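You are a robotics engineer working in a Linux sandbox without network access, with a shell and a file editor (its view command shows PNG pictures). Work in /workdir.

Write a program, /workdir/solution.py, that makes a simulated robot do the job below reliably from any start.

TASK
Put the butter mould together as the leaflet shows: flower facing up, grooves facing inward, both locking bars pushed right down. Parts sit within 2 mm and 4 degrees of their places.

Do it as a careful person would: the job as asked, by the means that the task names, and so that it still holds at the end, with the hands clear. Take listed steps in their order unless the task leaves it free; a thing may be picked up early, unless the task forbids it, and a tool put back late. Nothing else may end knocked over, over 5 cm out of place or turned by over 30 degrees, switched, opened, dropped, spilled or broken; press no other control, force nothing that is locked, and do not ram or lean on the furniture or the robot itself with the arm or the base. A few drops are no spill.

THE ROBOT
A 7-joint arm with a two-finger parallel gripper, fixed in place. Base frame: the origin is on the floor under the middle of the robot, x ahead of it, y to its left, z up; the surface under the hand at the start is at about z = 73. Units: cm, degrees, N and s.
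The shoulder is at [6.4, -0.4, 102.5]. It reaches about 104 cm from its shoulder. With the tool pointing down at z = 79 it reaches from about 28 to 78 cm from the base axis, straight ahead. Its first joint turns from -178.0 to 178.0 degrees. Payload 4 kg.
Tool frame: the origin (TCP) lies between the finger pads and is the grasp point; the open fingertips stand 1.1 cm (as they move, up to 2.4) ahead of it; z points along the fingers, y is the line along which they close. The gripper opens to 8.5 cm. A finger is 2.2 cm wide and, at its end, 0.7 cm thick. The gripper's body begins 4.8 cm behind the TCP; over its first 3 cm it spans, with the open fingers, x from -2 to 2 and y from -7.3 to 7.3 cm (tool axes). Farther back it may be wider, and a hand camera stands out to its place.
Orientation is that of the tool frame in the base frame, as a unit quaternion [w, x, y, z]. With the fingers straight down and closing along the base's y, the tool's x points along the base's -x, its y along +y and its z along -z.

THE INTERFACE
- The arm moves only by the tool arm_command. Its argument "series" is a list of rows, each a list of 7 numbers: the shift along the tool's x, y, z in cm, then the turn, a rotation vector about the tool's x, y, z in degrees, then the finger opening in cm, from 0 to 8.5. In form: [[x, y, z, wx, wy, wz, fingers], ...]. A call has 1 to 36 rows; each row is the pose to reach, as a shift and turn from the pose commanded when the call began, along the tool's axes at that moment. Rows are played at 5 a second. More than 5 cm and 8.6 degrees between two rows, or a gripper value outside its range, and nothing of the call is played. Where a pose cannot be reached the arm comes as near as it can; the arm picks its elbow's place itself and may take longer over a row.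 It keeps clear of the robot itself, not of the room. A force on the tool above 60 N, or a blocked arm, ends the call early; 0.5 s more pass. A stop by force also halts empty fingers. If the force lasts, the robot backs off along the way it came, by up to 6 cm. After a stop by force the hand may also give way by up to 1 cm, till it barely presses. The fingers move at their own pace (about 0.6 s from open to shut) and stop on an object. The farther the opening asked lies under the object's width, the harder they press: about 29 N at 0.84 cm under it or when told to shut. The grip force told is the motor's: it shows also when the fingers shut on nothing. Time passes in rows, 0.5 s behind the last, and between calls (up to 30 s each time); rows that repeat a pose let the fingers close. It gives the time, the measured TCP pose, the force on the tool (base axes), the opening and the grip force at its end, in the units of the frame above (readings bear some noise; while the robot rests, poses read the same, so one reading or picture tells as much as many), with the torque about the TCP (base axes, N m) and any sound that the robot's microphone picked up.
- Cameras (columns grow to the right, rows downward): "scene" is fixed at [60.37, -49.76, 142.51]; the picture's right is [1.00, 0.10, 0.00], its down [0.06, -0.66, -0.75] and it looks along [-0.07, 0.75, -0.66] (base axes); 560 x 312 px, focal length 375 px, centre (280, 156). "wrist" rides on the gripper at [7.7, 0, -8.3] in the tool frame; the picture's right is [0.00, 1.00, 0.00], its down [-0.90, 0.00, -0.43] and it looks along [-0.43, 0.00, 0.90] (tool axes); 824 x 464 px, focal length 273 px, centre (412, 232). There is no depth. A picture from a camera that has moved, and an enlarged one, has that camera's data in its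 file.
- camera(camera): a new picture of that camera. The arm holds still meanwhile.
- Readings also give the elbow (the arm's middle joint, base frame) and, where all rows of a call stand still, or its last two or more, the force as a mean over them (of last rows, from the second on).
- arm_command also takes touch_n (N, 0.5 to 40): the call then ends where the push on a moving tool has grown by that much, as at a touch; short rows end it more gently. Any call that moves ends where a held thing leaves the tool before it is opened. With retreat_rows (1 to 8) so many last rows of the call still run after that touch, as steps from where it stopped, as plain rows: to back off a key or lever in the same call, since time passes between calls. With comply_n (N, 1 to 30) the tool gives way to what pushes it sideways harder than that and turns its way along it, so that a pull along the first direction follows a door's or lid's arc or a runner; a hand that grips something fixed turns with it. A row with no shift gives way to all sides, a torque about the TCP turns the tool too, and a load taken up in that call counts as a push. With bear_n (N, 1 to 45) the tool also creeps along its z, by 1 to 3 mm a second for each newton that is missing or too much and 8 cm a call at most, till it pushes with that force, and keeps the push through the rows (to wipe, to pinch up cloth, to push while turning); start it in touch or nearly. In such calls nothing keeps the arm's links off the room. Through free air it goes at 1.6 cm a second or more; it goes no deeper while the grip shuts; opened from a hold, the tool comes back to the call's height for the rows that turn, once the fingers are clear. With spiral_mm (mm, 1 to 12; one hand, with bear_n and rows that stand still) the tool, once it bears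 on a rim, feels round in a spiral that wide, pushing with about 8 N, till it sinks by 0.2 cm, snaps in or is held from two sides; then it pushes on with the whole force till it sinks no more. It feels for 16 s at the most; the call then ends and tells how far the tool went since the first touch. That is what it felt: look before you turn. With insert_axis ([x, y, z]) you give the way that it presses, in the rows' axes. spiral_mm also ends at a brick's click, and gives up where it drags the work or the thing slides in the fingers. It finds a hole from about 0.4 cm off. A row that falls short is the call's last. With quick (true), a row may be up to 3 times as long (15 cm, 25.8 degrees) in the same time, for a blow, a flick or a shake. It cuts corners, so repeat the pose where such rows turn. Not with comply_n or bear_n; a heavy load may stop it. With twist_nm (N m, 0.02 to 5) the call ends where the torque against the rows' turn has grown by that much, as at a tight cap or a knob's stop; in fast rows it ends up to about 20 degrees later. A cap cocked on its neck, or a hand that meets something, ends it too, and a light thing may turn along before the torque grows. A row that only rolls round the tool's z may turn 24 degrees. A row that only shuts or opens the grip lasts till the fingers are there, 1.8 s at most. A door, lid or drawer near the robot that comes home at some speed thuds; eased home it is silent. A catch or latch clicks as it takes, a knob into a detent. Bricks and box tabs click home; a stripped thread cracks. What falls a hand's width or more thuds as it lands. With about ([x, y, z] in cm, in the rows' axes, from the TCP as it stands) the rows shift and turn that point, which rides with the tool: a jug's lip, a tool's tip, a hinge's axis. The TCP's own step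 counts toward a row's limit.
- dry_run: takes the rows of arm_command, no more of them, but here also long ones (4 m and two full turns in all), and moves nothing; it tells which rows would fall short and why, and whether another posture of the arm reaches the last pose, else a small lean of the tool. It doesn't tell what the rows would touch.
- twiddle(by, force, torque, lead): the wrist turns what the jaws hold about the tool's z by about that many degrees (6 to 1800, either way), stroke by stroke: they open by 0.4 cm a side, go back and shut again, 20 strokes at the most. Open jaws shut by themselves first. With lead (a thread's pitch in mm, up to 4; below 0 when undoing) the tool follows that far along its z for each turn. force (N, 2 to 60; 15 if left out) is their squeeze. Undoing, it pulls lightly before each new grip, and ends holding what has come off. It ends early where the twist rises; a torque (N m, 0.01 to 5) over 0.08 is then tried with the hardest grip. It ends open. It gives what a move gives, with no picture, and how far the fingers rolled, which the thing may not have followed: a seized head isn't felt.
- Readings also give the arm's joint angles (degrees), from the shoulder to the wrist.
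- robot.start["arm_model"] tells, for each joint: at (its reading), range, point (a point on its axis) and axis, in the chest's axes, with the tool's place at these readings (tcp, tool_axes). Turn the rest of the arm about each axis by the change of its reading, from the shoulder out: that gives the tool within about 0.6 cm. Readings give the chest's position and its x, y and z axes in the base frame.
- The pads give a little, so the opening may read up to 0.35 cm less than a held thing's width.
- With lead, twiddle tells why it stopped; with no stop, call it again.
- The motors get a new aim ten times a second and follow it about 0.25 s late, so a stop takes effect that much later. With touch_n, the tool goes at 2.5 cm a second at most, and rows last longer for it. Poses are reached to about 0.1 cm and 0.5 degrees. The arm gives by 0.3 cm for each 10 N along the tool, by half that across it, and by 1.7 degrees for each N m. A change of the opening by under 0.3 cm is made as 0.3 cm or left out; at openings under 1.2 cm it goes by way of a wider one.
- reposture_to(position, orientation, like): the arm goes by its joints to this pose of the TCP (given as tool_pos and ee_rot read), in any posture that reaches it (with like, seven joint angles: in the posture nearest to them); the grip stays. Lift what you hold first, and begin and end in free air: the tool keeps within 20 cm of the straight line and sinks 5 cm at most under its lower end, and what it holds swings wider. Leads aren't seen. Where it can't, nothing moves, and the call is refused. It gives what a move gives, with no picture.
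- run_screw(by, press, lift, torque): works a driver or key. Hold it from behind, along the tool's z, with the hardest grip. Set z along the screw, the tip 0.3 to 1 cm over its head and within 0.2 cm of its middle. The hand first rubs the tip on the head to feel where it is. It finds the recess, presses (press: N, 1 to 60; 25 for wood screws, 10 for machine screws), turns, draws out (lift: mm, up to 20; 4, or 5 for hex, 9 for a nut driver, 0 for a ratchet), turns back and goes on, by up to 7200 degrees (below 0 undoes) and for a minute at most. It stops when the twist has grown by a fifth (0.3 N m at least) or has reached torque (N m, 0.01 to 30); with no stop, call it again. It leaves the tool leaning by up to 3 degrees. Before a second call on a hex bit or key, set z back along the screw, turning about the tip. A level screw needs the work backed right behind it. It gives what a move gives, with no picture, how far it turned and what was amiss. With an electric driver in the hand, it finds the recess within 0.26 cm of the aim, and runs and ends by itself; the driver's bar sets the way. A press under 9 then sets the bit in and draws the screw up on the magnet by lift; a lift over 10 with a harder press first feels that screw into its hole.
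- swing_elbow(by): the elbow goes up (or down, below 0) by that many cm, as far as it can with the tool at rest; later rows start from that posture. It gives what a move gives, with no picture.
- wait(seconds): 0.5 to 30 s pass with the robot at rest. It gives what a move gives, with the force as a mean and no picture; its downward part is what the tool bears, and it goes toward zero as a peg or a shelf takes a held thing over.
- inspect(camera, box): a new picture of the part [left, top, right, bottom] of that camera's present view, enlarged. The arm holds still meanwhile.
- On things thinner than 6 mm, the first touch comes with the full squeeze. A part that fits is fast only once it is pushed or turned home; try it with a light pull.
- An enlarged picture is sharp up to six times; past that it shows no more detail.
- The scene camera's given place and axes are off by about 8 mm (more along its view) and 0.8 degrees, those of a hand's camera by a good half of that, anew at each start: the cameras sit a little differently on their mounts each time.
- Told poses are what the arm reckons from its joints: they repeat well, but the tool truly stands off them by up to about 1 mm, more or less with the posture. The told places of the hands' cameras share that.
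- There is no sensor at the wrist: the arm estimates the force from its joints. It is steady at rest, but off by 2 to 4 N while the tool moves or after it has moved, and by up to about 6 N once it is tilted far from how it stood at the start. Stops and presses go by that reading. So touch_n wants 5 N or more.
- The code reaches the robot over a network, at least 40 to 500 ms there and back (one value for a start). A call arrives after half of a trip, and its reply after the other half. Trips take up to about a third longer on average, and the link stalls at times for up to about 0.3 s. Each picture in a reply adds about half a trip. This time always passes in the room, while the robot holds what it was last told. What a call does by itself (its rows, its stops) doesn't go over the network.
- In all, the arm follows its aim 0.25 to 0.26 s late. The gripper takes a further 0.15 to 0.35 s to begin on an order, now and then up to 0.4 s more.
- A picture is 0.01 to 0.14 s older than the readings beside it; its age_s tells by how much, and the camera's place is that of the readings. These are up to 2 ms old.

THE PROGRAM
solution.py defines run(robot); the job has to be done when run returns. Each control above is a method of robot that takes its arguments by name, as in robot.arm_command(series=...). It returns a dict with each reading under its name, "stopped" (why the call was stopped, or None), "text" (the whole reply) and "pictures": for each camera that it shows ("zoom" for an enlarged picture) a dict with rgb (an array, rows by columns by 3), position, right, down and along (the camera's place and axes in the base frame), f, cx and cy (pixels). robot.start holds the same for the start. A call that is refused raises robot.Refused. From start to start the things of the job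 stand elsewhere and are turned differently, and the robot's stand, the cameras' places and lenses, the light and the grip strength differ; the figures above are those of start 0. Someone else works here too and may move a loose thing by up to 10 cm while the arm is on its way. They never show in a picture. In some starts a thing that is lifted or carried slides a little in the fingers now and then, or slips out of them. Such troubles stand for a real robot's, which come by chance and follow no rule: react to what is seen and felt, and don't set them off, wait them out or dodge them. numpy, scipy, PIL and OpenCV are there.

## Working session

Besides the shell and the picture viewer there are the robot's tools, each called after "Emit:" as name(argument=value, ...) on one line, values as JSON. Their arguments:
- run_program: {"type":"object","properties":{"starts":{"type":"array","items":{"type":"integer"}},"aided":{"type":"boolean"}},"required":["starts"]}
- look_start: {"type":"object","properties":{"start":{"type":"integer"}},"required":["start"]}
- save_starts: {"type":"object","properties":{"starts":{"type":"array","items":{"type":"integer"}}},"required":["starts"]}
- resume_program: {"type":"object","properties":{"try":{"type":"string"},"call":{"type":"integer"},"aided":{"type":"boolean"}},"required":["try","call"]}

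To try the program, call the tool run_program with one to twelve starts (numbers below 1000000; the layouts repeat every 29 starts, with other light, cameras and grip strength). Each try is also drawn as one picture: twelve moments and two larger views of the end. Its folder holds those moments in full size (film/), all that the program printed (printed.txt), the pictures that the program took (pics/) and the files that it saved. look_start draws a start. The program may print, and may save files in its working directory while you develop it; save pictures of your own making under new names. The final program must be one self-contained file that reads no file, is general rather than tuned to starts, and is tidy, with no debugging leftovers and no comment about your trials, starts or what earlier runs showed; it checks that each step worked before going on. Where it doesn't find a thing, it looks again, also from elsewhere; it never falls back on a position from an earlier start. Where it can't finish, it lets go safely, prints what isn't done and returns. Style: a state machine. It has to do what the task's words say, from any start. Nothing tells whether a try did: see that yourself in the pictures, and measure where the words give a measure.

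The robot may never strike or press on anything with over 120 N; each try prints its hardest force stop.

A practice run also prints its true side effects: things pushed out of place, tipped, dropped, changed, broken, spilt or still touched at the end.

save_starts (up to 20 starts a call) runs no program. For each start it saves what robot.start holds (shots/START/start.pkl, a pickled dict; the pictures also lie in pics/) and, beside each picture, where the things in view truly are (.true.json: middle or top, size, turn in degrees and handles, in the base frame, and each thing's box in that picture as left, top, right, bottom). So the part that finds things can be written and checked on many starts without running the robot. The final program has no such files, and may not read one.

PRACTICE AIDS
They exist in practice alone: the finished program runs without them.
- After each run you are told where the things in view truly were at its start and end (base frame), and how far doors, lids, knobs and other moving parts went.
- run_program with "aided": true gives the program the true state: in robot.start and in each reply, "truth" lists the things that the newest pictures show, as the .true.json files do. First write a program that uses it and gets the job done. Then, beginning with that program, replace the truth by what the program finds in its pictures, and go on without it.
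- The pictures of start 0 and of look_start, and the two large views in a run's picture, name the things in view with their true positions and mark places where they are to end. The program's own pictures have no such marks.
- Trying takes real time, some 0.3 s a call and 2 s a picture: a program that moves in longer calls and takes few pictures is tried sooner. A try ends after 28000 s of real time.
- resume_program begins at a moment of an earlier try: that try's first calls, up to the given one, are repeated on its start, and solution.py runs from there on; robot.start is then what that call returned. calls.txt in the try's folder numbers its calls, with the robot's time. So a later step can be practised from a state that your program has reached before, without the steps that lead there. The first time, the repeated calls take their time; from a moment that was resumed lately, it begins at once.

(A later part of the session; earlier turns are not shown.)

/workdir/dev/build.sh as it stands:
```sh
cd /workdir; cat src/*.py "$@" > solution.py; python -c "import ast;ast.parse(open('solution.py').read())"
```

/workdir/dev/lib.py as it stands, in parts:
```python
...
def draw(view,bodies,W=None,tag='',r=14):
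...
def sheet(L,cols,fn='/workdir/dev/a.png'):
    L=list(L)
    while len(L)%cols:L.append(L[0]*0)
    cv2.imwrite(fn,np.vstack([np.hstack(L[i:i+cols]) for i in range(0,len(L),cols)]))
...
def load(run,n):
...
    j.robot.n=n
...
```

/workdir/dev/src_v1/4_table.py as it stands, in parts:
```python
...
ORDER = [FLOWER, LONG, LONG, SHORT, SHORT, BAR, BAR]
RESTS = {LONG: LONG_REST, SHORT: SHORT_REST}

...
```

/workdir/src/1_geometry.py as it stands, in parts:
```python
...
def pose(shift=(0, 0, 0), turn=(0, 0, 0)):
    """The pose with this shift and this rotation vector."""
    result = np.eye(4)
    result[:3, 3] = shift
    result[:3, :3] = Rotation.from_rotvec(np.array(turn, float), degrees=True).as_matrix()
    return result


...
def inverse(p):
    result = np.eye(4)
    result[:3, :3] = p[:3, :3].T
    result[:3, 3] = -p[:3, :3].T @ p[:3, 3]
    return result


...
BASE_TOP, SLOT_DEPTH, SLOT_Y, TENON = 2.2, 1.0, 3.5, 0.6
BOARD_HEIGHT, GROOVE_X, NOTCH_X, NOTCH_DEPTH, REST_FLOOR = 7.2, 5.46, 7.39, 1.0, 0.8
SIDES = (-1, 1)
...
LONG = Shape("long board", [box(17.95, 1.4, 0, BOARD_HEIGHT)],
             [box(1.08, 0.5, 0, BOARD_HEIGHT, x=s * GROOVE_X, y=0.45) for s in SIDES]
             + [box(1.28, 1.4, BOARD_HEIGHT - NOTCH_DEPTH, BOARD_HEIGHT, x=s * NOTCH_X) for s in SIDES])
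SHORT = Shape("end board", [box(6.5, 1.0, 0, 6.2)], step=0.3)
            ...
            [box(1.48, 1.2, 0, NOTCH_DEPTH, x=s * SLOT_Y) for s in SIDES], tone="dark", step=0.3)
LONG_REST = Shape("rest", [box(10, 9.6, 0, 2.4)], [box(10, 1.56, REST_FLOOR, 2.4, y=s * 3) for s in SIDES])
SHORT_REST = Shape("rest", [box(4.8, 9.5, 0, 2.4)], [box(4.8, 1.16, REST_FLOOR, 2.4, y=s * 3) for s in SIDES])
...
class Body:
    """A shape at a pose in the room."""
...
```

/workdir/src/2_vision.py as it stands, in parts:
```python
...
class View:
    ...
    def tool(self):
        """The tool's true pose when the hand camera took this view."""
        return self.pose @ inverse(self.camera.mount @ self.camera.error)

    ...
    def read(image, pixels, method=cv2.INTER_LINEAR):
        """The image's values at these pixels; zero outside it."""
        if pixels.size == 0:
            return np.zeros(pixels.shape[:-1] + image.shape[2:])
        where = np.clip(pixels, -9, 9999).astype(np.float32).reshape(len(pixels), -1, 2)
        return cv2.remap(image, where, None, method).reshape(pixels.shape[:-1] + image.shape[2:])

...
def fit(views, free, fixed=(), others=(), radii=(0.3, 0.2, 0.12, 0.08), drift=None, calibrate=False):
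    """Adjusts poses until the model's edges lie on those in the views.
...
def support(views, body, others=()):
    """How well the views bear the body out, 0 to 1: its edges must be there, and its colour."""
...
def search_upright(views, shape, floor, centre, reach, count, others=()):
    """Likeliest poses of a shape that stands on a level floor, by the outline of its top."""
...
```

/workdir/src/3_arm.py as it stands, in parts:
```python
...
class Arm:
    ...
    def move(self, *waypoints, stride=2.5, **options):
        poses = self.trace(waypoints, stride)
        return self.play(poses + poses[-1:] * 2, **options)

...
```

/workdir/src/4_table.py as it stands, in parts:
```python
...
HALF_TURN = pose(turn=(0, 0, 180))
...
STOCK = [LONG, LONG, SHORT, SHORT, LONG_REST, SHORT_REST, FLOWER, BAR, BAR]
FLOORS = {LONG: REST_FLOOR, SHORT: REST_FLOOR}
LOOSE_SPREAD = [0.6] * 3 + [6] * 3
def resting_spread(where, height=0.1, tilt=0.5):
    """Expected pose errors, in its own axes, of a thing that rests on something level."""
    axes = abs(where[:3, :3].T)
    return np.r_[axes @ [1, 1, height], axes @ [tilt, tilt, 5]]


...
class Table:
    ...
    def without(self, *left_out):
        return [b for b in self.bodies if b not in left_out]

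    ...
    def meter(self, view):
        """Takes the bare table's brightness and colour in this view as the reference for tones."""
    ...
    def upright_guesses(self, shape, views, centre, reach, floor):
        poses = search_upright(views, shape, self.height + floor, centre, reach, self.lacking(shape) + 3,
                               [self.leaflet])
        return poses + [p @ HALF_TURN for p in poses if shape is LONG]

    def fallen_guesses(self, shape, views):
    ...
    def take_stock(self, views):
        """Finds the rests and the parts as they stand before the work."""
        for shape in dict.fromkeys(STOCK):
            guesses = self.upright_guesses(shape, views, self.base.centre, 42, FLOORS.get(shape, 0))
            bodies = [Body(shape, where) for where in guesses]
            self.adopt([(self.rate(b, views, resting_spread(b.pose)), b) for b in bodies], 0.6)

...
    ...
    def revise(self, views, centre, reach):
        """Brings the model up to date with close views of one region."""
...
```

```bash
        """Raises the held part until it is free of what it stood in."""
        arm = self.arm
        free = (h for h in (3, 5, 7)
                if self.planner.clearance(raised(arm.aim, h), arm.gap, self.table.bodies, self.load) > 0.4)
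        arm.move(arm.in_reach(raised(arm.aim, next(free, 9))), stride=0.6)

    def back_away(self):
        """Takes the open fingers up and off the part."""
        height = self.planner.headroom(self.move.part, self.arm.aim) + 1
        self.arm.move(withdrawn(self.arm.aim, 3), self.arm.in_reach(withdrawn(self.arm.aim, height)), stride=0.8)

    def overviews(self):
        """Views of the whole work place: the first picture, then fresh ones from other poses."""
        arm = self.arm
        yield View(arm.scene.picture, arm.scene)
        yield arm.snap_scene()
        for swing in (0, 20, -40):
            turn = pose(arm.shoulder) @ pose(turn=(0, 0, swing)) @ pose(-arm.shoulder)
            high = raised(arm.aim, max(TABLE_HEIGHT + EYE_HEIGHT - arm.aim[2, 3], 0))
            arm.move(arm.in_reach(high), arm.in_reach(turn @ high))
            yield arm.snap_scene()
            yield arm.snap()

    def look_around(self, centre, reach):
        """Close views of a region of the table from four sides."""
        arm, axes, views = self.arm, self.table.base.pose[:3, :2], []
        centre = np.r_[centre[:2], self.table.height + 3]
        region = centre + corners(box(2 * reach, 2 * reach, 0, 1))
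        for offset in ((-14, 0), (0, -14), (14, 0), (0, 10)):
            self.travel(arm.vantage(centre, centre + axes @ offset + [0, 0, EYE_HEIGHT - 3], 0), OPEN)
            views.append(self.table.meter(arm.snap(region)))
        return views

    def measure_held(self):
        """Sees how the part sits in the fingers. Returns the error of the tool's reading, as a pose."""
        arm, table, move = self.arm, self.table, self.move
        part = move.part
        part.pose = arm.tool @ inverse(move.grip)
        around = np.r_[part.corners, table.base.corners]
        views = self.views = [arm.snap(around), arm.snap_scene(around)]
        table.register(views, others=[part], radii=(0.25, 0.15, 0.1))
        pads = pose((0, 0, fingertip(move.width) - 1.2))
        spread = np.kron(np.eye(2), abs(move.grip[:3, :3])) @ [0.3, 0.08, 0.3, 0.3, 3, 0.4]
        for scope in (1, 3):
            slides = itertools.product(np.arange(-1.5, 1.6, 0.15), np.arange(-0.6, 2.2, 0.15), np.arange(-12, 13, 1.5))
            slides = sorted(scope * np.array(list(slides)), key=norm)
            poses = [views[0].tool @ pads @ pose((x, 0, z), (0, pitch, 0)) @ inverse(move.grip @ pads)
                     for x, z, pitch in slides]
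            part.pose = search_poses(views, part.shape, poses, table.bodies, blur=0.08 * scope)
            table.register(views, {part: spread}, radii=(0.15 * scope, 0.1 * scope, 0.1, 0.07, 0.05, 0.05))
            if support(views, part, table.bodies) > 0.75:
                move.grip = inverse(part.pose) @ views[0].tool
                return arm.tool @ inverse(views[0].tool)
        raise Trouble(f"the {part.shape.name} is not seen in the fingers")

    # Finding things

    def orient(self):
        table = self.table
        for view in self.overviews():
            middle = view.at_heights(view.size / 2, [TABLE_HEIGHT])[0]
            base = table.base = table.spot_base(view, middle, 45)
            if base:
                if base.pose[:3, 1] @ (base.centre - self.arm.shoulder) < 0:
                    base.pose = base.pose @ HALF_TURN
                table.leaflet = table.spot_leaflet(view)
                if table.leaflet:
                    return State.CALIBRATE
        print("The base and the leaflet were not found.")
        return State.REPORT

    def calibrate(self):
        arm, table = self.arm, self.table
        base, wide, enlarged = table.base.pose, [], []
        for roll, eye, target, take_wide, take_enlarged in SURVEY[::1 if arm.last_joint > 0 else -1]:
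            self.travel(arm.vantage(apply(base, (*target, 2)), apply(base, (*eye, EYE_HEIGHT)), roll))
            if take_wide:
                wide.append(arm.snap())
            if take_enlarged:
                enlarged.append(arm.snap(apply(base, corners(BASE.bounds * [1.15, 1.3, 1]))))
        if not table.calibrate_hand(wide + enlarged):
            raise Trouble("the hand camera's pictures of the base do not agree")
        table.loose = []
        table.take_stock([table.meter(view) for view in wide])
        if not any(table.calibrate_scene(view) for view in self.overviews() if view.camera is arm.scene):
            raise Trouble("the fixed camera does not show the base")
        table.chart(wide)
        return State.SEARCH if any(map(table.lacking, ORDER)) else State.CHOOSE

    def search(self):
        table = self.table
        if self.setbacks >= MOST_SETBACKS:
            return State.REPORT
        spots = [apply(table.base.pose, (x, y, 0)) for y in (-8, 12) for x in (0, 20, -20, 36)]
        spots = [spot for spot in spots if table.margin(spot) > 1 and table.leaflet.distance(spot) > 4]
        if self.last_seen is not None:
            spots = [self.last_seen] + sorted(spots, key=lambda spot: norm(spot - self.last_seen))
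        for spot in spots:
            self.views = self.look_around(spot, SEARCH_REACH + 4)
            table.revise(self.views, spot, SEARCH_REACH)
            if not any(map(table.lacking, ORDER)):
                break
        return State.CHOOSE

    # Putting a part in

    def choose(self):
        table, planner, shape = self.table, self.planner, self.table.due
        if shape is None:
            return State.VERIFY
        parts = [b for b in table.loose if b.shape is shape]
        for part in filter(table.seated, parts):
            table.loose.remove(part)
            table.placed.append(part)
            return State.PRESS if shape is BAR else State.CHOOSE
        parts = table.in_the_way() or parts
        if not parts:
            self.setbacks += MOST_SETBACKS // 4
            raise Trouble(f"no {shape.name} was found")
        fit_now = [b for b in parts if b.shape is shape]
        self.move = (fit_now and planner.fitting(fit_now)) or next(filter(None, map(planner.shifting, parts)), None)
        if not self.move:
            self.setbacks += MOST_SETBACKS // 4
            raise Trouble(f"there is no way to take the {parts[0].shape.name}")
        self.last_seen = self.move.part.centre
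        return State.APPROACH

    def approach(self):
        arm, table, move = self.arm, self.table, self.move
        part = move.part
        self.travel(arm.in_reach(withdrawn(move.pick, self.planner.headroom(part, move.pick))), move.opening)
        view = table.meter(arm.snap())
        self.views = [view]
        seen = table.refind(part, view)
        if seen is None:
            table.loose.remove(part)
            raise Trouble(f"the {part.shape.name} is not where it was")
        change = between(part.pose, seen)
        part.pose = arm.tool @ inverse(view.tool) @ seen
        return State.GRASP if norm(change[:3]) < 0.5 and norm(change[3:]) < 4 else State.CHOOSE

    def grasp(self):
        arm, move = self.arm, self.move
        if arm.move(withdrawn(move.pick, 3), move.pick, stride=1.0, touch_n=10) and norm(
                between(arm.tool, move.pick)[:3]) > 0.25:
            raise Trouble(f"the fingers met something on their way to the {move.part.shape.name}")
        arm.set_fingers(move.width - 1.2)
        if abs(arm.gap - move.width) > 0.3:
            raise Trouble(f"the fingers did not close on the {move.part.shape.name}")
        arm.holding = True
        move.grip = inverse(move.part.pose) @ arm.tool
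        self.table.loose.remove(move.part)
        self.lift()
        return State.CARRY

    def carry(self):
        move = self.move
        self.travel(self.arm.in_reach(raised(move.goal, move.entry + 3.2) @ move.grip))
        self.misses = 0
        return State.ALIGN

    def align(self):
        arm, move = self.arm, self.move
        for _ in range(5):
            misreading = self.measure_held()
            if move.into_mould:
                move.goal = self.table.place_of(move.part)
            self.seat = misreading @ move.goal @ move.grip
            hover = raised(self.seat, move.entry + 0.6)
            step = between(arm.tool, hover)
            if norm(step[:3]) < 0.4 and norm(step[3:]) < 1.2:
                arm.true_up(hover)
                return State.LOWER
            if not arm.reaches(hover, -0.5) or self.planner.clearance(
                    raised(self.seat, move.let_go), move.width, self.table.bodies) < -0.15:
                raise Trouble(f"the {move.part.shape.name} sits badly in the fingers")
            arm.move(raised(hover, max(arm.tool[2, 3] - hover[2, 3], 0)), hover, stride=0.6, touch_n=12)
        raise Trouble(f"the {move.part.shape.name} does not come to rest over its goal")

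    def lower(self):
        arm, move = self.arm, self.move
        seat = arm.unturned(self.seat, inverse(move.grip)[:3, 3])
        bottom = raised(seat, move.let_go - (0.1 if move.into_mould else 0.25))

        def height():
            return arm.tool[2, 3] - seat[2, 3]

        arm.move(raised(seat, move.entry + 0.3), bottom, stride=0.25, touch_n=6)
        if move.let_go + 0.2 < height() < move.entry - 0.3:
            arm.move(bottom, stride=0.25, touch_n=12)
        if move.let_go + 0.2 < height() < move.entry + 0.2:
            arm.feel_in()
        if height() < move.let_go + 0.2:
            return State.RELEASE
        self.misses += 1
        arm.move(raised(seat, max(move.entry, height()) + 0.7), stride=0.5)
        if self.misses > 4:
            raise Trouble(f"the {move.part.shape.name} does not go down")
        return State.ALIGN

    def release(self):
        arm, move = self.arm, self.move
        move.part.pose, arm.holding = arm.tool @ inverse(move.grip), False
        arm.set_fingers(move.width + 0.8)
        self.back_away()
        self.last_seen = move.part.centre
        if not move.into_mould:
            self.table.loose.append(move.part)
            self.setbacks += 1
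            return State.SEARCH
        move.part.pose = move.goal
        self.table.placed.append(move.part)
        return State.PRESS if move.part.shape is BAR else State.CHECK

    def press(self):
        arm, bar = self.arm, self.table.placed[-1]
        home = self.planner.pressing(bar)
        if norm(between(arm.tool, home)[3:]) > 20 or norm(between(arm.tool, home)[:3]) > 8:
            self.travel(arm.in_reach(raised(home, 4)))
        arm.set_fingers(0)
        for force in (20, 35):
            arm.move(raised(home, 2), stride=0.8)
            arm.move(raised(home, -force / 20), stride=0.25, touch_n=force)
            if arm.tool[2, 3] - home[2, 3] < 0.15:
                break
        arm.move(arm.in_reach(raised(home, 4)), stride=0.8)
        arm.set_fingers(3)
        return State.CHECK

    def check(self):
        arm, table = self.arm, self.table
        part = table.placed[-1]
        mould = np.concatenate([b.corners for b in table.placed + [table.base]])
        views = self.views = [arm.snap(mould), arm.snap_scene(mould)]
        table.register(views, {part: [0.2] * 3 + [2] * 3}, slack=4)
        if not table.seated(part) or support(views, part, table.without(part)) < 0.7:
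            table.placed.remove(part)
            table.loose.append(part)
            self.last_seen = part.centre
            raise Trouble(f"the {part.shape.name} does not sit at its place")
        return State.CHOOSE

    # Ending

    def verify(self):
        table = self.table
        views = self.views = self.look_around(table.base.centre, 13)
        table.register(views, slack=4)
        amiss = [b for b in table.placed if not table.seated(b) or support(views, b, table.without(b)) < 0.5]
        if amiss and all(b in table.topmost for b in amiss):
            table.placed = [b for b in table.placed if b not in amiss]
            table.loose += amiss
            raise Trouble("a locking bar is not right down")
        for part in amiss:
            print(f"A {part.shape.name} is not seen at its place, and later parts shut it in.")
        self.verified = not amiss
        return State.REPORT

    def recover(self):
        arm, move = self.arm, self.move
        if arm.holding:
            if move.into_mould:
                self.lift()
                self.move = self.planner.setting_down([(0, move)]) or move
                if self.move is not move:
                    return State.CARRY
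            move.into_mould = False
            arm.move(raised(arm.aim, self.table.height - arm.aim[2, 3]), stride=0.5, touch_n=6)
            return State.RELEASE
        if move and move.part not in self.table.bodies and arm.opening < move.width:
            self.last_seen = apply(arm.tool @ inverse(move.grip), move.part.shape.centre)
        elif move and arm.opening < move.width:
            arm.set_fingers(move.opening)
        height = TABLE_HEIGHT + 20 - self.planner.lowest(arm.tool)
        if height > 0:
            arm.move(withdrawn(arm.aim, min(height, 3)), arm.in_reach(withdrawn(arm.aim, height)), stride=1.5)
        if self.setbacks >= MOST_SETBACKS:
            return State.REPORT
        return State.SEARCH if self.table.off_top else State.ORIENT

    def report(self):
        left = list(ORDER)
        for part in self.table.placed:
            left.remove(part.shape)
        if self.verified:
            print("The butter mould is put together.")
        else:
            print("Not done:", ", ".join(shape.name for shape in left) or "the mould did not pass its last check")
        return State.DONE


def run(robot):
    Job(robot).run()
E
python - <<'E'
p='/workdir/src/4_table.py'; s=open(p).read()
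s=s.replace('def calibrate(self, views):','def calibrate_hand(self, views):')
s=s.replace('''    # Loose things
''','''    def calibrate_scene(self, view):
        """Finds the fixed camera's mounting error. Returns whether the view shows the base."""
        seen = self.spot_base(view, self.base.centre, 5)
        if seen:
            if seen.pose[:3, 0] @ self.base.pose[:3, 0] < 0:
                seen.pose = seen.pose @ HALF_TURN
            view.camera.error = inverse(view.told) @ self.base.pose @ inverse(seen.pose) @ view.pose
            fit([view], {}, self.without(self.leaflet), [self.leaflet], radii=(0.4, 0.3, 0.2, 0.2), calibrate=True)
        return seen is not None

    # Loose things
''')
s=s.replace('''    def revise(self''','''    def refind(self, part, view):
        """The part's pose in a close view, if it is still at about the same spot; else None."""
        others, shifts = self.without(part), np.arange(-2.4, 2.5, 0.2)
        steps = sorted(itertools.product(shifts, shifts, range(-6, 7, 3)), key=norm)
        poses = [pose(part.centre + [x, y, 0], (0, 0, yaw)) @ pose(-part.centre) @ part.pose for x, y, yaw in steps]
        where, rated = search_poses([view], part.shape, poses, others, blur=0.1), []
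        for body in (Body(part.shape, p) for p in look_alikes(part.shape, where)):
            if body.pose[:3, 2] @ part.pose[:3, 2] > 0.9:
                fit([view], {body: resting_spread(where)}, others=others, radii=(0.25, 0.15, 0.1))
                rated.append((support([view], body, others), body.pose))
        value, where = max(rated, key=lambda pair: pair[0], default=(0, None))
        return where if value > 0.6 else None

    def revise(self''')
s=s.replace('''    def places(self, shape):''','''    def in_the_way(self):
        """The loose parts that lie on the base or the mould."""
        space = box(BASE.size[0], BASE.size[1], BASE_TOP - 0.5, 30)
        return [b for b in self.loose if b.shape in ORDER
                and box_distance(apply(inverse(self.base.pose), b.skin), space).min() < -0.5]

    def places(self, shape):''')
open(p,'w').write(s)
p='/workdir/src/2_vision.py'; s=open(p).read()
s=s.replace('''"""The one of these similar poses at which the shape's edges fit the views best."""''','''"""The one of these similar poses, the first being typical, at which the shape's edges fit the views best."""''')
s=s.replace('typical = Body(shape, poses[len(poses) // 2])','typical = Body(shape, poses[0])')
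open(p,'w').write(s)
p='/workdir/src/4_table.py'; s=open(p).read()
s=s.replace('''            poses = [side @ pose((x, y, 0), (0, 0, yaw)) @ lean for x, y, yaw in steps]''','''            poses = [side @ pose((x, y, 0), (0, 0, yaw)) @ lean for x, y, yaw in [(0, 11, 0), *steps]]''')
s=s.replace('''            poses = [foot @ pose((x, y, 0), (0, 0, yaw)) @ lean for x, y, yaw in steps]''','''            poses = [foot @ pose((x, y, 0), (0, 0, yaw)) @ lean for x, y, yaw in sorted(steps, key=norm)]''')
open(p,'w').write(s)
E
cat > dev/hooks.py <<'E'

import pickle, time
np.set_printoptions(suppress=True, precision=2, linewidth=200)
OUT = []
def say(*a):
    OUT.append(' '.join(str(x) for x in a))
    open('trace.txt', 'a').write(OUT[-1] + '\n')
NAMES = {id(v): k for k, v in list(globals().items()) if isinstance(v, Shape)}
def pack(b):
    return None if b is None else (NAMES[id(b.shape)], b.pose.copy())
class Spy:
    def __init__(self, robot):
        self._r = robot; self.start = robot.start; self.Refused = robot.Refused; self.n = 0; self.pics = 0; self.job = None
    def __getattr__(self, k):
        f = getattr(self._r, k)
        def g(**kw):
            r = f(**kw); self.n += 1
            if k in ('inspect', 'camera'):
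                j = self.job; self.pics += 1
                pic = dict(list(r['pictures'].values())[0]); pic['rgb'] = cv2.imencode('.png', pic['rgb'])[1]
                pickle.dump(dict(pic=pic, gap=j.arm.gap, tool=j.arm.tool, elbow=j.arm.told_elbow, snap=snapshot(j), truth=r.get('truth')), open(f'v{self.n:03d}.pkl', 'wb'))
                say(f'  #{self.n} pic', kw['camera'], round(pic['f']))
            elif k != 'dry_run':
                ser = kw.get('series', [[0] * 7])
                say(f'  #{self.n} {k} n={len(ser)}', np.array(ser[-1]), {a: b for a, b in kw.items() if a not in ('series', 'insert_axis')} or '', '->', r['tool_pos'], 'F', r['contact_force'], 'gap', r['finger_gap'], 't', r['clock'], (r['stopped'] or '')[:60], r.get('sound') or '')
                open('texts.txt', 'a').write(f'#{self.n} ' + r['text'] + '\n')
            return r
        return g
def snapshot(j):
    t = j.table; m = j.move
    return dict(serror=j.arm.scene.error, mount=j.arm.camera.mount, error=j.arm.camera.error, cast=j.arm.camera.cast, height=t.height, base=pack(t.base), leaflet=pack(t.leaflet),
                loose=[pack(b) for b in t.loose], placed=[pack(b) for b in t.placed], holding=j.arm.holding, off=t.off_top and np.float16(t.off_top.data),
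                opening=j.arm.opening, aim=j.arm.aim, seat=j.seat, last_seen=j.last_seen,
                move=m and dict(vars(m), part=pack(m.part)))
def restore(j, s):
    un = lambda p: None if p is None else Body(globals()[p[0]], p[1])
    t = j.table; c = j.arm.camera; j.arm.scene.error = s['serror']
    c.mount, c.error, c.cast, t.height, t.base, t.leaflet = s['mount'], s['error'], s['cast'], s['height'], un(s['base']), un(s['leaflet'])
    t.loose, t.placed = ([un(p) for p in s[k]] for k in ('loose', 'placed'))
    t.loose += [un(p) for p in s.get('rests', [])]
    if s.get('off') is not None: t.off_top = cKDTree(s['off'])
    j.arm.holding, j.arm.opening, j.arm.aim, j.seat, j.last_seen = s['holding'], s['opening'], s['aim'], s['seat'], s.get('last_seen')
    if s['move']:
        part = un(s['move']['part'])
        part = next((b for b in t.loose + t.placed if b.shape is part.shape and np.allclose(b.pose, part.pose)), part)
        j.move = Move(**dict(dict(into_mould=True), **dict(s['move'], part=part)))
def rel(j, b):
    return between(j.table.base.pose, b.pose)
def tell(b): return f'{b.shape.name} {b.centre} yaw {bearing(b.pose[:3, 0]):.0f} up {b.pose[2, :3]}'
def wrap_state(name):
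    f = getattr(Job, name)
    def g(self, *a):
        t = time.process_time()
        pickle.dump(dict(snapshot(self), state=name), open(f's{self.robot.n:03d}_{name}.pkl', 'wb'))
        say(name.upper(), self.move.part.shape.name if self.move else '')
        before = {b: b.pose for b in self.table.loose + self.table.placed}
        try:
            r = f(self, *a)
        except (Trouble, self.robot.Refused) as e:
            say('!' + str(e)); raise
        finally:
            if name in ('check', 'verify'):
                for b in self.table.placed[-1 if name == 'check' else 0:] or self.table.loose[-1:]: say('  sits', b.shape.name, between(self.table.place_of(b), b.pose), 'sup', round(support(self.views, b, self.table.without(b)), 2))
        if name == 'calibrate': say('  base', as_vector(self.table.base.pose), 'H', as_vector(self.arm.camera.error))
        if name in ('calibrate', 'search'):
            for b in self.table.loose:
                if b not in before or norm(between(before[b], b.pose)[:3]) > 0.3: say('  found', tell(b), 'sup', round(support(self.views, b, self.table.without(b)), 2) if name == 'search' else '')
        if name == 'choose' and r is State.APPROACH: say('  ' + ('fit' if self.move.into_mould else 'shift'), self.move.part.shape.name, 'lean', round(norm(lean_and_azimuth(self.move.pick)[0])), round(norm(lean_and_azimuth(self.move.goal @ self.move.grip)[0])), 'w', self.move.width, 'open', self.move.opening, 'goal', between(self.table.base.pose, self.move.goal), 'rolls', round(self.arm.roll(self.move.pick)), round(self.arm.roll(self.move.goal @ self.move.grip)))
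        if name == 'approach': say('  seen', between(before[self.move.part], self.move.part.pose))
        if name in ('align', 'lower') and self.arm.holding: say('  off seat', between(self.seat @ inverse(self.move.grip), self.arm.tool @ inverse(self.move.grip)))
        if time.process_time() - t > 5: say('  cpu', round(time.process_time() - t, 1))
        return r
    setattr(Job, name, g)
for _s in State:
    if hasattr(Job, _s.name.lower()): wrap_state(_s.name.lower())
_mh = Job.measure_held
def mh(self, *a, **k):
    g = self.move.grip; r = _mh(self, *a, **k)
    say('  held change', between(inverse(g), inverse(self.move.grip)), 'sup', [round(support([v], self.move.part, self.table.bodies), 2) for v in self.views], 'drifts', *[as_vector(v.drift) for v in self.views])
    return r
Job.measure_held = mh
RESUME = None
def experiment(job):
    job.run(job.first)
def run(robot):
    import glob
    spy = Spy(robot)
    if RESUME:
        folder = glob.glob('/workdir/runs/' + RESUME[0])[0]
        spy.start = pickle.load(open(folder + '/start.pkl', 'rb'))
    job = spy.job = Job(spy); job.first = State.ORIENT
    pickle.dump(spy.start, open('start.pkl', 'wb'))
    if RESUME:
        snap = pickle.load(open(glob.glob(f'{folder}/s{RESUME[1]}*.pkl')[0], 'rb'))
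        restore(job, snap); spy.n = int(RESUME[1][:3])
        job.arm._note(spy.wait(seconds=0.5)); job.first = State[snap['state'].upper().replace('INSERT', 'LOWER')]
    try:
        experiment(job)
    except Exception:
        import traceback; say(traceback.format_exc()); print(OUT[-1][-300:])
E
python - <<'E'
p='/workdir/dev/lib.py'; s=open(p).read()
s=s.replace("        return dict(pictures=dict(zoom=d['pic']))","        if d['pic']['rgb'].ndim<3: d['pic']['rgb']=cv2.imdecode(d['pic']['rgb'],1)\n        return dict(pictures=dict(zoom=d['pic']))")
s=s.replace("run=glob.glob(f'/workdir/runs/{run}*')[0]","run=sorted(glob.glob(f'/workdir/runs/{run}*'))[0]")
s+='''
def tell(b): return f'{b.shape.name} {b.centre} yaw {bearing(b.pose[:3, 0]):.0f} up {b.pose[2, :3]}'
def view_at(j,n):
    j.robot.n=n
    d=pickle.load(open(f'{j.robot.run}/v{n:03d}.pkl','rb')); j.truth=d['truth']
    wrist=norm(np.array(d['pic']['position'])-d['tool'][:3,3])<15
    return j.arm.snap() if wrist else j.arm.snap_scene()
def calls(run,state):
    return [int(os.path.basename(f)[1:4]) for f in sorted(glob.glob(f'{run}/s*_{state}.pkl'))]
def pics_after(run,n,k):
    return [m for m in sorted(int(os.path.basename(f)[1:4]) for f in glob.glob(f'{run}/v*.pkl')) if m>n][:k]
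'''
open(p,'w').write(s)
E
cat > dev/t_stock.py <<'E'
exec(open('/workdir/dev/lib.py').read())
L=[]
for run in sorted(glob.glob('/workdir/runs/013_*')):
    name=os.path.basename(run); n=calls(run,'choose')[0]
    j=load(name,f'{n:03d}_choose'); t=j.table; old=t.loose; t.loose=[]
    V=[view_at(j,m) for m in pics_after(run,0,8)]; V=[t.meter(v) for v in V if v.f<330]
    t0=time.time(); t.take_stock(V); t.chart(V)
    print(name,len(V),len(t.loose),round(time.time()-t0),[round(min(norm(b.centre-o.centre) for o in old if o.shape is b.shape),2) for b in t.loose],[round(support(V,b,t.without(b)),2) for b in t.loose])
    base=t.base.pose;v=View(j.arm.scene.picture,j.arm.scene)
    xs=np.arange(-50,50,0.25);ys=np.arange(35,-35,-0.25)
    P=apply(base,np.dstack([*np.meshgrid(xs,ys),np.zeros((len(ys),len(xs)))]))
    img=np.clip(np.exp(v.read(v.image,v.project(P)[0]))-20,0,255).astype(np.uint8)[...,::-1].copy()
    img[t.margin(P)<0.75]//=3
    L.append(img)
    o=[]
    for a in calls(run,'approach'):
        m=pics_after(run,a,1)[0]; k=load(name,m); v=k.table.meter(view_at(k,m)); part=k.move.part
        t0=time.time(); w=k.table.refind(part,v)
        g=load(name,f'{m:03d}_grasp').move.part.pose
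        o.append('None' if w is None else f"{part.shape.name[:3]} {norm(between(g,k.arm.tool@inverse(v.tool)@w)[:3]):.2f} {norm(between(g,w)[3:]):.1f} s{support([v],Body(part.shape,w),k.table.without(part)):.2f}")
    print('   ',' | '.join(o),round(time.time()-t0,1))
sheet(L,4)
E
python dev/t_stock.py 2>&1 | sed 's/np.float64//g'
```

```text
013_start0 4 9 8 [(0.01), (0.05), (0.02), (0.01), (0.01), (0.01), (0.02), (0.01), (0.01)] [0.99, 0.95, 0.97, 0.99, 0.99, 0.97, 0.97, 0.98, 0.96]
    flo 0.00 0.1 s1.00 | lon 0.09 0.8 s0.97 | lon 0.03 0.2 s0.96 | end 0.07 0.4 s0.99 | end 0.14 1.2 s0.92 | loc 0.02 0.1 s1.00 | loc 0.02 0.4 s1.00 0.3
013_start1 4 9 8 [(0.0), (0.01), (0.01), (0.03), (0.03), (0.01), (0.01), (0.01), (0.02)] [0.99, 0.97, 1.0, 0.99, 0.97, 0.99, 0.95, 0.9, 0.88]
    flo 0.00 0.2 s1.00 | lon 0.02 0.1 s0.97 | lon 0.07 0.5 s0.98 | end 0.03 0.3 s0.99 | end 0.02 0.1 s0.97 | loc 0.01 0.2 s1.00 | loc 0.04 0.7 s1.00 0.2
013_start13 4 9 8 [(0.01), (0.01), (0.02), (0.03), (0.04), (0.03), (0.02), (0.01), (0.02)] [0.99, 0.98, 0.99, 0.99, 0.98, 0.98, 0.97, 0.99, 0.84]
    flo 0.01 0.5 s1.00 0.2
013_start2 4 8 8 [(0.03), (0.01), (0.02), (0.02), (0.11), (0.05), (0.02), (0.03)] [0.97, 0.97, 0.98, 0.98, 0.88, 0.84, 0.76, 0.7]
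    flo 0.00 0.3 s1.00 | lon 0.17 1.2 s0.94 | lon 0.02 0.3 s0.95 | end 0.02 0.3 s1.00 | end 0.05 0.7 s0.96 | loc 0.05 1.0 s1.00 | loc 0.03 0.1 s1.00 0.2
013_start20 4 8 8 [(0.0), (0.01), (0.01), (0.01), (0.0), (0.0), (0.02), (0.03)] [0.99, 0.99, 0.96, 0.93, 0.98, 0.98, 0.96, 0.95]
    flo 0.01 0.2 s0.99 0.3
013_start27 4 9 7 [(0.03), (0.03), (0.01), (0.01), (0.01), (0.02), (0.03), (0.03), (0.01)] [0.99, 0.98, 0.99, 0.98, 0.97, 0.97, 0.98, 0.93, 0.88]
    flo 0.01 0.1 s1.00 | lon 0.01 0.2 s0.99 | lon 0.00 0.1 s0.99 | end 0.02 0.2 s0.95 | end 0.08 0.9 s1.00 | loc 0.03 0.6 s0.99 | loc 0.02 0.3 s1.00 0.2
013_start3 4 8 8 [(0.01), (0.01), (0.01), (0.01), (0.01), (0.02), (0.01), (0.04)] [0.98, 0.97, 0.97, 0.99, 0.93, 0.89, 0.99, 0.72]
    flo 0.29 1.9 s1.00 0.2
013_start4 4 8 8 [(0.01), (0.01), (0.01), (0.01), (0.01), (0.01), (0.01), (0.01)] [0.98, 0.97, 0.99, 0.95, 0.99, 0.86, 0.98, 0.91]
    flo 0.00 0.2 s1.00 | lon 0.02 0.1 s0.97 | lon 0.03 0.3 s0.98 | end 0.03 0.3 s0.97 | end 0.05 0.5 s1.00 | loc 3.08 1.2 s0.85 | loc 0.02 0.5 s1.00 0.2
```

```bash
cd /workdir; cp dev/a.png dev/b.png; cat > dev/t_ref.py <<'E'
exec(open('/workdir/dev/lib.py').read())
L=[]
for name,i in [('013_start3',0),('013_start4',5),('013_start2',1),('013_start0',4)]:
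    run='/workdir/runs/'+name
    a=calls(run,'approach')[i]
    m=pics_after(run,a,1)[0]; k=load(name,m); v=k.table.meter(view_at(k,m)); part=k.move.part
    w=k.table.refind(part,v)
    g=inverse(k.arm.tool@inverse(v.tool))@load(name,f'{m:03d}_grasp').move.part.pose
    print(name,'survey',tell(part),'\n new',tell(Body(part.shape,w)),'\n old',tell(Body(part.shape,g)), support([v],Body(part.shape,g),k.table.without(part)))
    print([ (t['centre'],t['yaw']) for t in k.truth if part.shape.name.split()[0] in t['name']])
    L.append(draw(v,[Body(part.shape,w)]+k.table.without(part),700))
sheet(L,2)
E
python dev/t_ref.py
```

```text
013_start3 survey flower block [62.95  6.76 74.  ] yaw 162 up [-0. -0.  1.] 
 new flower block [62.9   6.86 74.08] yaw 162 up [-0.  0.  1.] 
 old flower block [63.18  6.77 74.22] yaw 162 up [ 0.03 -0.    1.  ] 0.8973557461714233
[([62.9, 6.7, 74.1], -18.0)]
013_start4 survey locking bar [53.99 17.02 74.43] yaw 134 up [0.01 0.01 1.  ] 
 new locking bar [51.91 19.27 74.47] yaw 134 up [0.   0.01 1.  ] 
 old locking bar [54.07 17.07 74.48] yaw 134 up [ 0.01 -0.    1.  ] 1.0
[([44.8, 27.5, 74.5], 37.0), ([54.1, 17.0, 74.5], 44.0)]
013_start2 survey long board [39.61 36.62 77.35] yaw 27 up [0.   0.01 1.  ] 
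 new long board [39.52 36.54 77.36] yaw 26 up [ 0. -0.  1.] 
 old long board [39.54 36.46 77.34] yaw 26 up [-0.   -0.03  1.  ] 0.9247006494161035
[([36.9, 42.0, 77.4], -153.0), ([39.6, 36.6, 77.4], 27.0)]
013_start0 survey end board [77.79 10.07 76.79] yaw 74 up [-0.   -0.02  1.  ] 
 new end board [77.75 10.05 76.78] yaw 74 up [ 0.   -0.01  1.  ] 
 old end board [77.71 10.09 76.87] yaw 73 up [0.   0.01 1.  ] 0.8702706614320616
[([53.8, 31.8, 78.3], -45.0), ([77.9, 10.1, 76.9], -17.0), ([75.0, 11.0, 74.2], -17.0)]
```

View /workdir/dev/b.png

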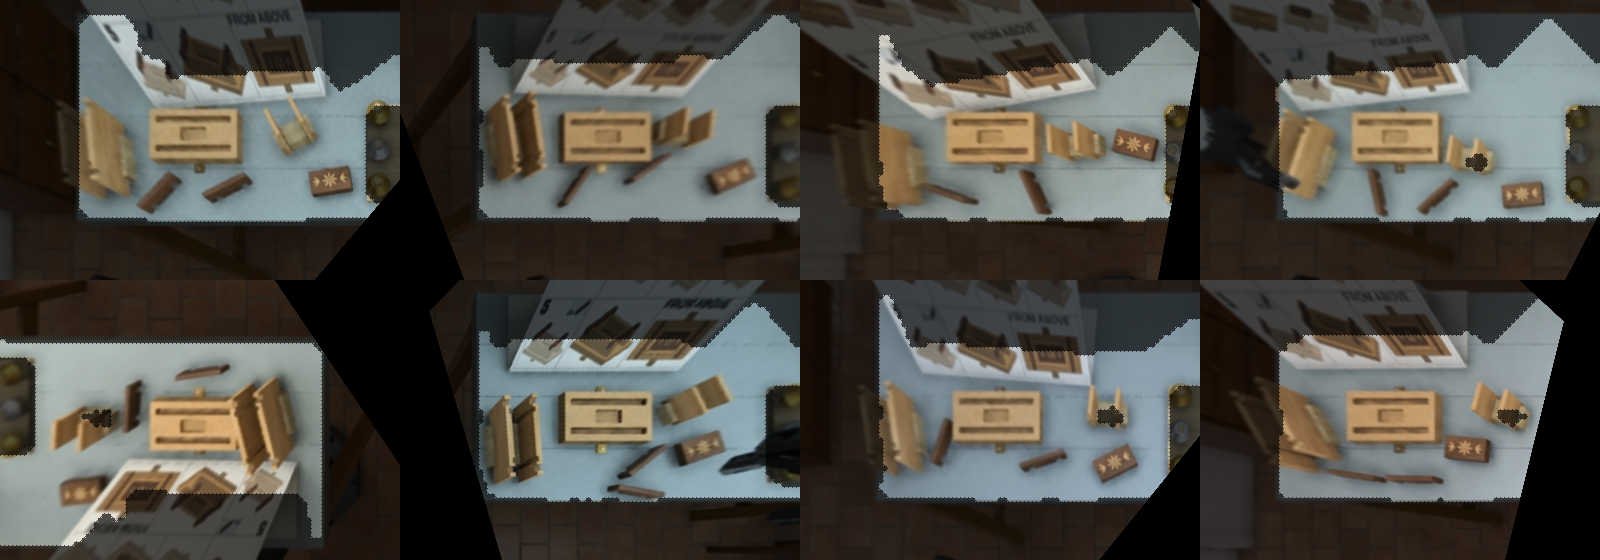

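View /workdir/dev/a.png

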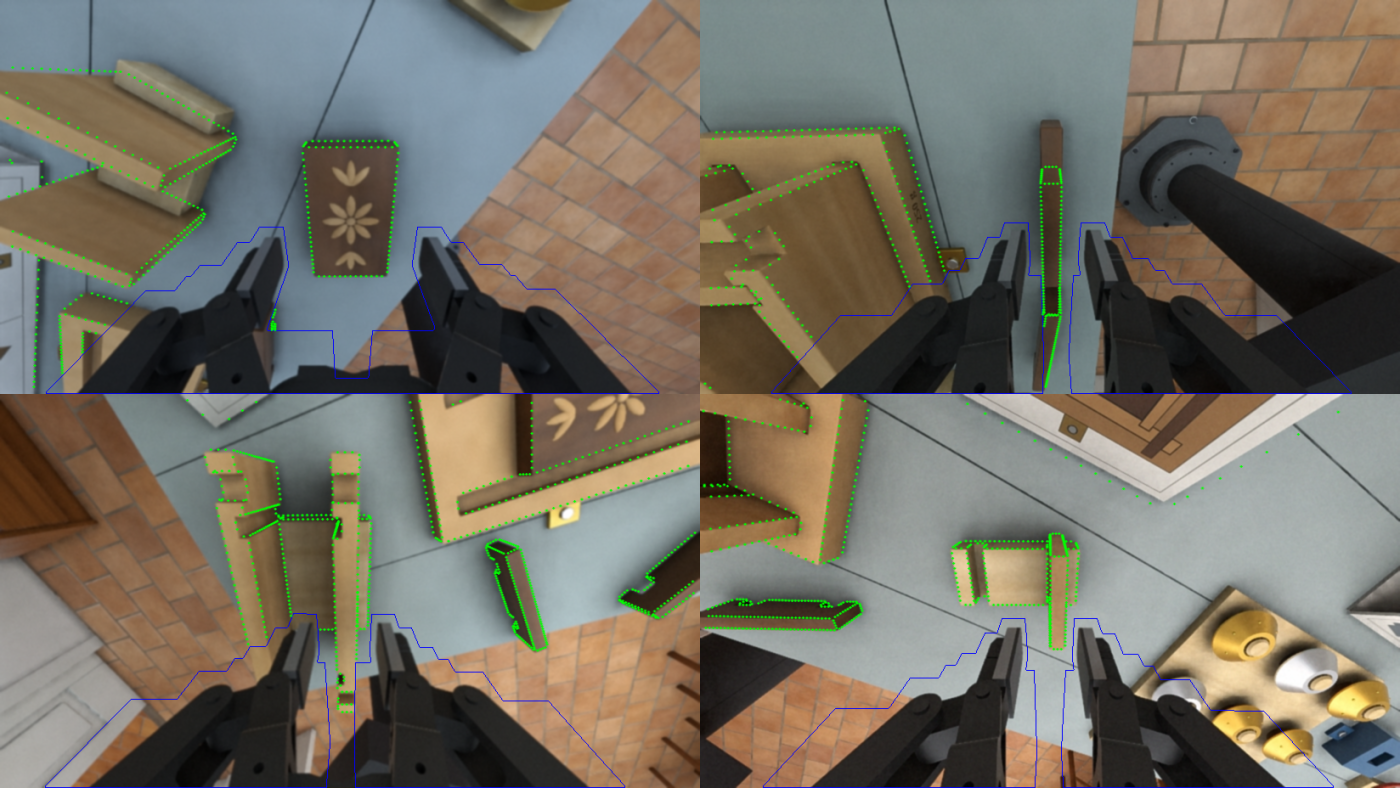

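```bash
cd /workdir; python - <<'E'
p='/workdir/src/4_table.py'; s=open(p).read()
a=s.index('    def refind('); b=s.index('    def revise(')
s=s[:a]+'''    def refind(self, part, view):
        """The part's pose in a close view, if it is still at about the same spot; else None."""
        shape, others, guesses, rated = part.shape, self.without(part), [part.pose], []
        if part.pose[2, 2] > 0.998:
            for where in search_upright([view], shape, part.pose[2, 3], part.centre, 3, 2, [self.leaflet]):
                where = where if where[:3, 0] @ part.pose[:3, 0] > 0 else where @ HALF_TURN
                guesses += [where, where @ HALF_TURN] if shape is LONG else [where]
        for body in (Body(shape, where) for where in guesses):
            fit([view], {body: resting_spread(body.pose)}, others=others, radii=(0.25, 0.15, 0.1))
            rated.append((support([view], body, others), body.pose))
        value, where = max(rated, key=lambda pair: pair[0])
        return where if value > 0.7 else None

'''+s[b:]
s=s.replace('''        return poses + [p @ HALF_TURN for p in poses if shape is LONG]
''','''        poses += [b.pose @ pose((0, side * REST_Y, -REST_FLOOR))
                  for b in self.loose if RESTS.get(b.shape) is shape for side in SIDES]
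        return poses + [p @ HALF_TURN for p in poses if shape is LONG]
''')
s=s.replace('''FLOORS = {LONG: REST_FLOOR, SHORT: REST_FLOOR}''','''RESTS = {LONG: LONG_REST, SHORT: SHORT_REST}''')
s=s.replace('FLOORS.get(shape, 0)','REST_FLOOR * (shape in RESTS)')
open(p,'w').write(s)
p='/workdir/src/1_geometry.py'; s=open(p).read()
s=s.replace('NOTCH_DEPTH, REST_FLOOR = 7.2, 5.46, 7.39, 1.0, 0.8','NOTCH_DEPTH = 7.2, 5.46, 7.39, 1.0\nREST_FLOOR, REST_Y = 0.8, 3.0')
s=s.replace('y=s * 3)','y=s * REST_Y)')
open(p,'w').write(s)
E
python dev/t_stock.py 2>&1 | sed 's/np.float64//g; s/[()]//g'
```

```text
013_start0 4 9 8 [0.01, 0.05, 0.02, 0.01, 0.01, 0.01, 0.02, 0.01, 0.01] [0.99, 0.95, 0.97, 0.99, 0.99, 0.98, 0.97, 0.98, 0.96]
    flo 0.00 0.1 s1.00 | lon 0.04 0.4 s0.98 | lon 0.02 0.1 s0.96 | end 0.01 0.2 s1.00 | end 0.14 1.2 s0.92 | loc 0.02 0.1 s1.00 | loc 0.02 0.4 s1.00 0.1
013_start1 4 9 9 [0.0, 0.01, 0.01, 0.03, 0.03, 0.01, 0.01, 0.01, 0.02] [0.99, 0.97, 1.0, 0.99, 0.97, 0.99, 0.95, 0.9, 0.88]
    flo 0.01 0.2 s1.00 | lon 0.02 0.1 s0.97 | lon 0.01 0.1 s1.00 | end 0.03 0.3 s0.99 | end 0.02 0.3 s0.97 | loc 0.01 0.2 s1.00 | loc 0.04 0.7 s1.00 0.1
013_start13 4 9 11 [0.01, 0.01, 0.02, 0.03, 0.04, 0.04, 0.02, 0.01, 0.02] [0.99, 0.98, 0.99, 0.99, 0.99, 0.98, 0.97, 0.99, 0.84]
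    flo 0.01 0.5 s1.00 0.1
Traceback most recent call last:
  File "/workdir/dev/t_stock.py", line 8, in <module>
    printname,lenV,lent.loose,roundtime.time-t0,[roundminnormb.centre-o.centre for o in old if o.shape is b.shape,2 for b in t.loose],[roundsupportV,b,t.withoutb,2 for b in t.loose]
                                                                ~~~^^^^^^^^^^^^^^^^^^^^^^^^^^^^^^^^^^^^^^^^^^^^^^^^^^^^^^^^^^^^
ValueError: min iterable argument is empty
```

```bash
cd /workdir; sed -i 's/round(min(norm(b.centre-o.centre) for o in old if o.shape is b.shape),2)/round(min((norm(b.centre-o.centre) for o in old if o.shape is b.shape),default=9),2)/' dev/t_stock.py; python dev/t_stock.py 2>&1 | sed 's/np.float64//g; s/[()]//g' | tail -10; dev/build.sh dev/hooks.py
```

```text
013_start2 4 9 10 [0.03, 0.01, 0.02, 0.02, 0.12, 9, 0.05, 0.02, 0.03] [0.97, 0.97, 0.98, 0.98, 0.91, 0.98, 0.84, 0.76, 0.7]
    flo 0.00 0.3 s1.00 | lon 0.17 1.2 s0.94 | lon 0.02 0.3 s0.95 | end 0.02 0.3 s1.00 | end 0.00 0.3 s0.97 | loc 0.01 0.3 s1.00 | loc 0.03 0.1 s1.00 0.1
013_start20 4 9 10 [0.0, 0.01, 0.01, 0.01, 0.0, 9, 0.0, 0.02, 0.03] [0.99, 0.99, 0.97, 1.0, 0.98, 0.98, 0.98, 0.96, 0.95]
    flo 0.01 0.2 s0.99 0.1
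013_start27 4 9 10 [0.03, 0.03, 0.01, 0.01, 0.06, 0.01, 0.03, 0.03, 0.01] [0.99, 0.98, 0.99, 0.98, 0.98, 0.98, 0.98, 0.93, 0.88]
    flo 0.01 0.1 s1.00 | lon 0.01 0.1 s0.99 | lon 0.00 0.1 s0.99 | end 0.01 0.1 s0.96 | end 0.03 0.2 s1.00 | loc 0.03 0.6 s0.99 | loc 0.02 0.3 s1.00 0.1
013_start3 4 9 10 [0.01, 0.01, 0.01, 0.01, 0.02, 9, 0.02, 0.01, 0.04] [0.98, 0.97, 0.98, 1.0, 0.93, 0.98, 0.89, 0.99, 0.72]
    flo 0.29 1.9 s1.00 0.1
013_start4 4 9 10 [0.01, 0.01, 0.01, 0.01, 0.03, 21.8, 0.01, 0.01, 0.01] [0.98, 0.97, 0.99, 1.0, 1.0, 0.99, 0.86, 0.98, 0.91]
    flo 0.00 0.2 s1.00 | lon 0.01 0.2 s0.97 | lon 0.03 0.2 s1.00 | end 0.03 0.3 s0.97 | end 0.05 0.5 s1.00 | loc 0.04 0.7 s1.00 | loc 0.02 0.5 s1.00 0.1
```

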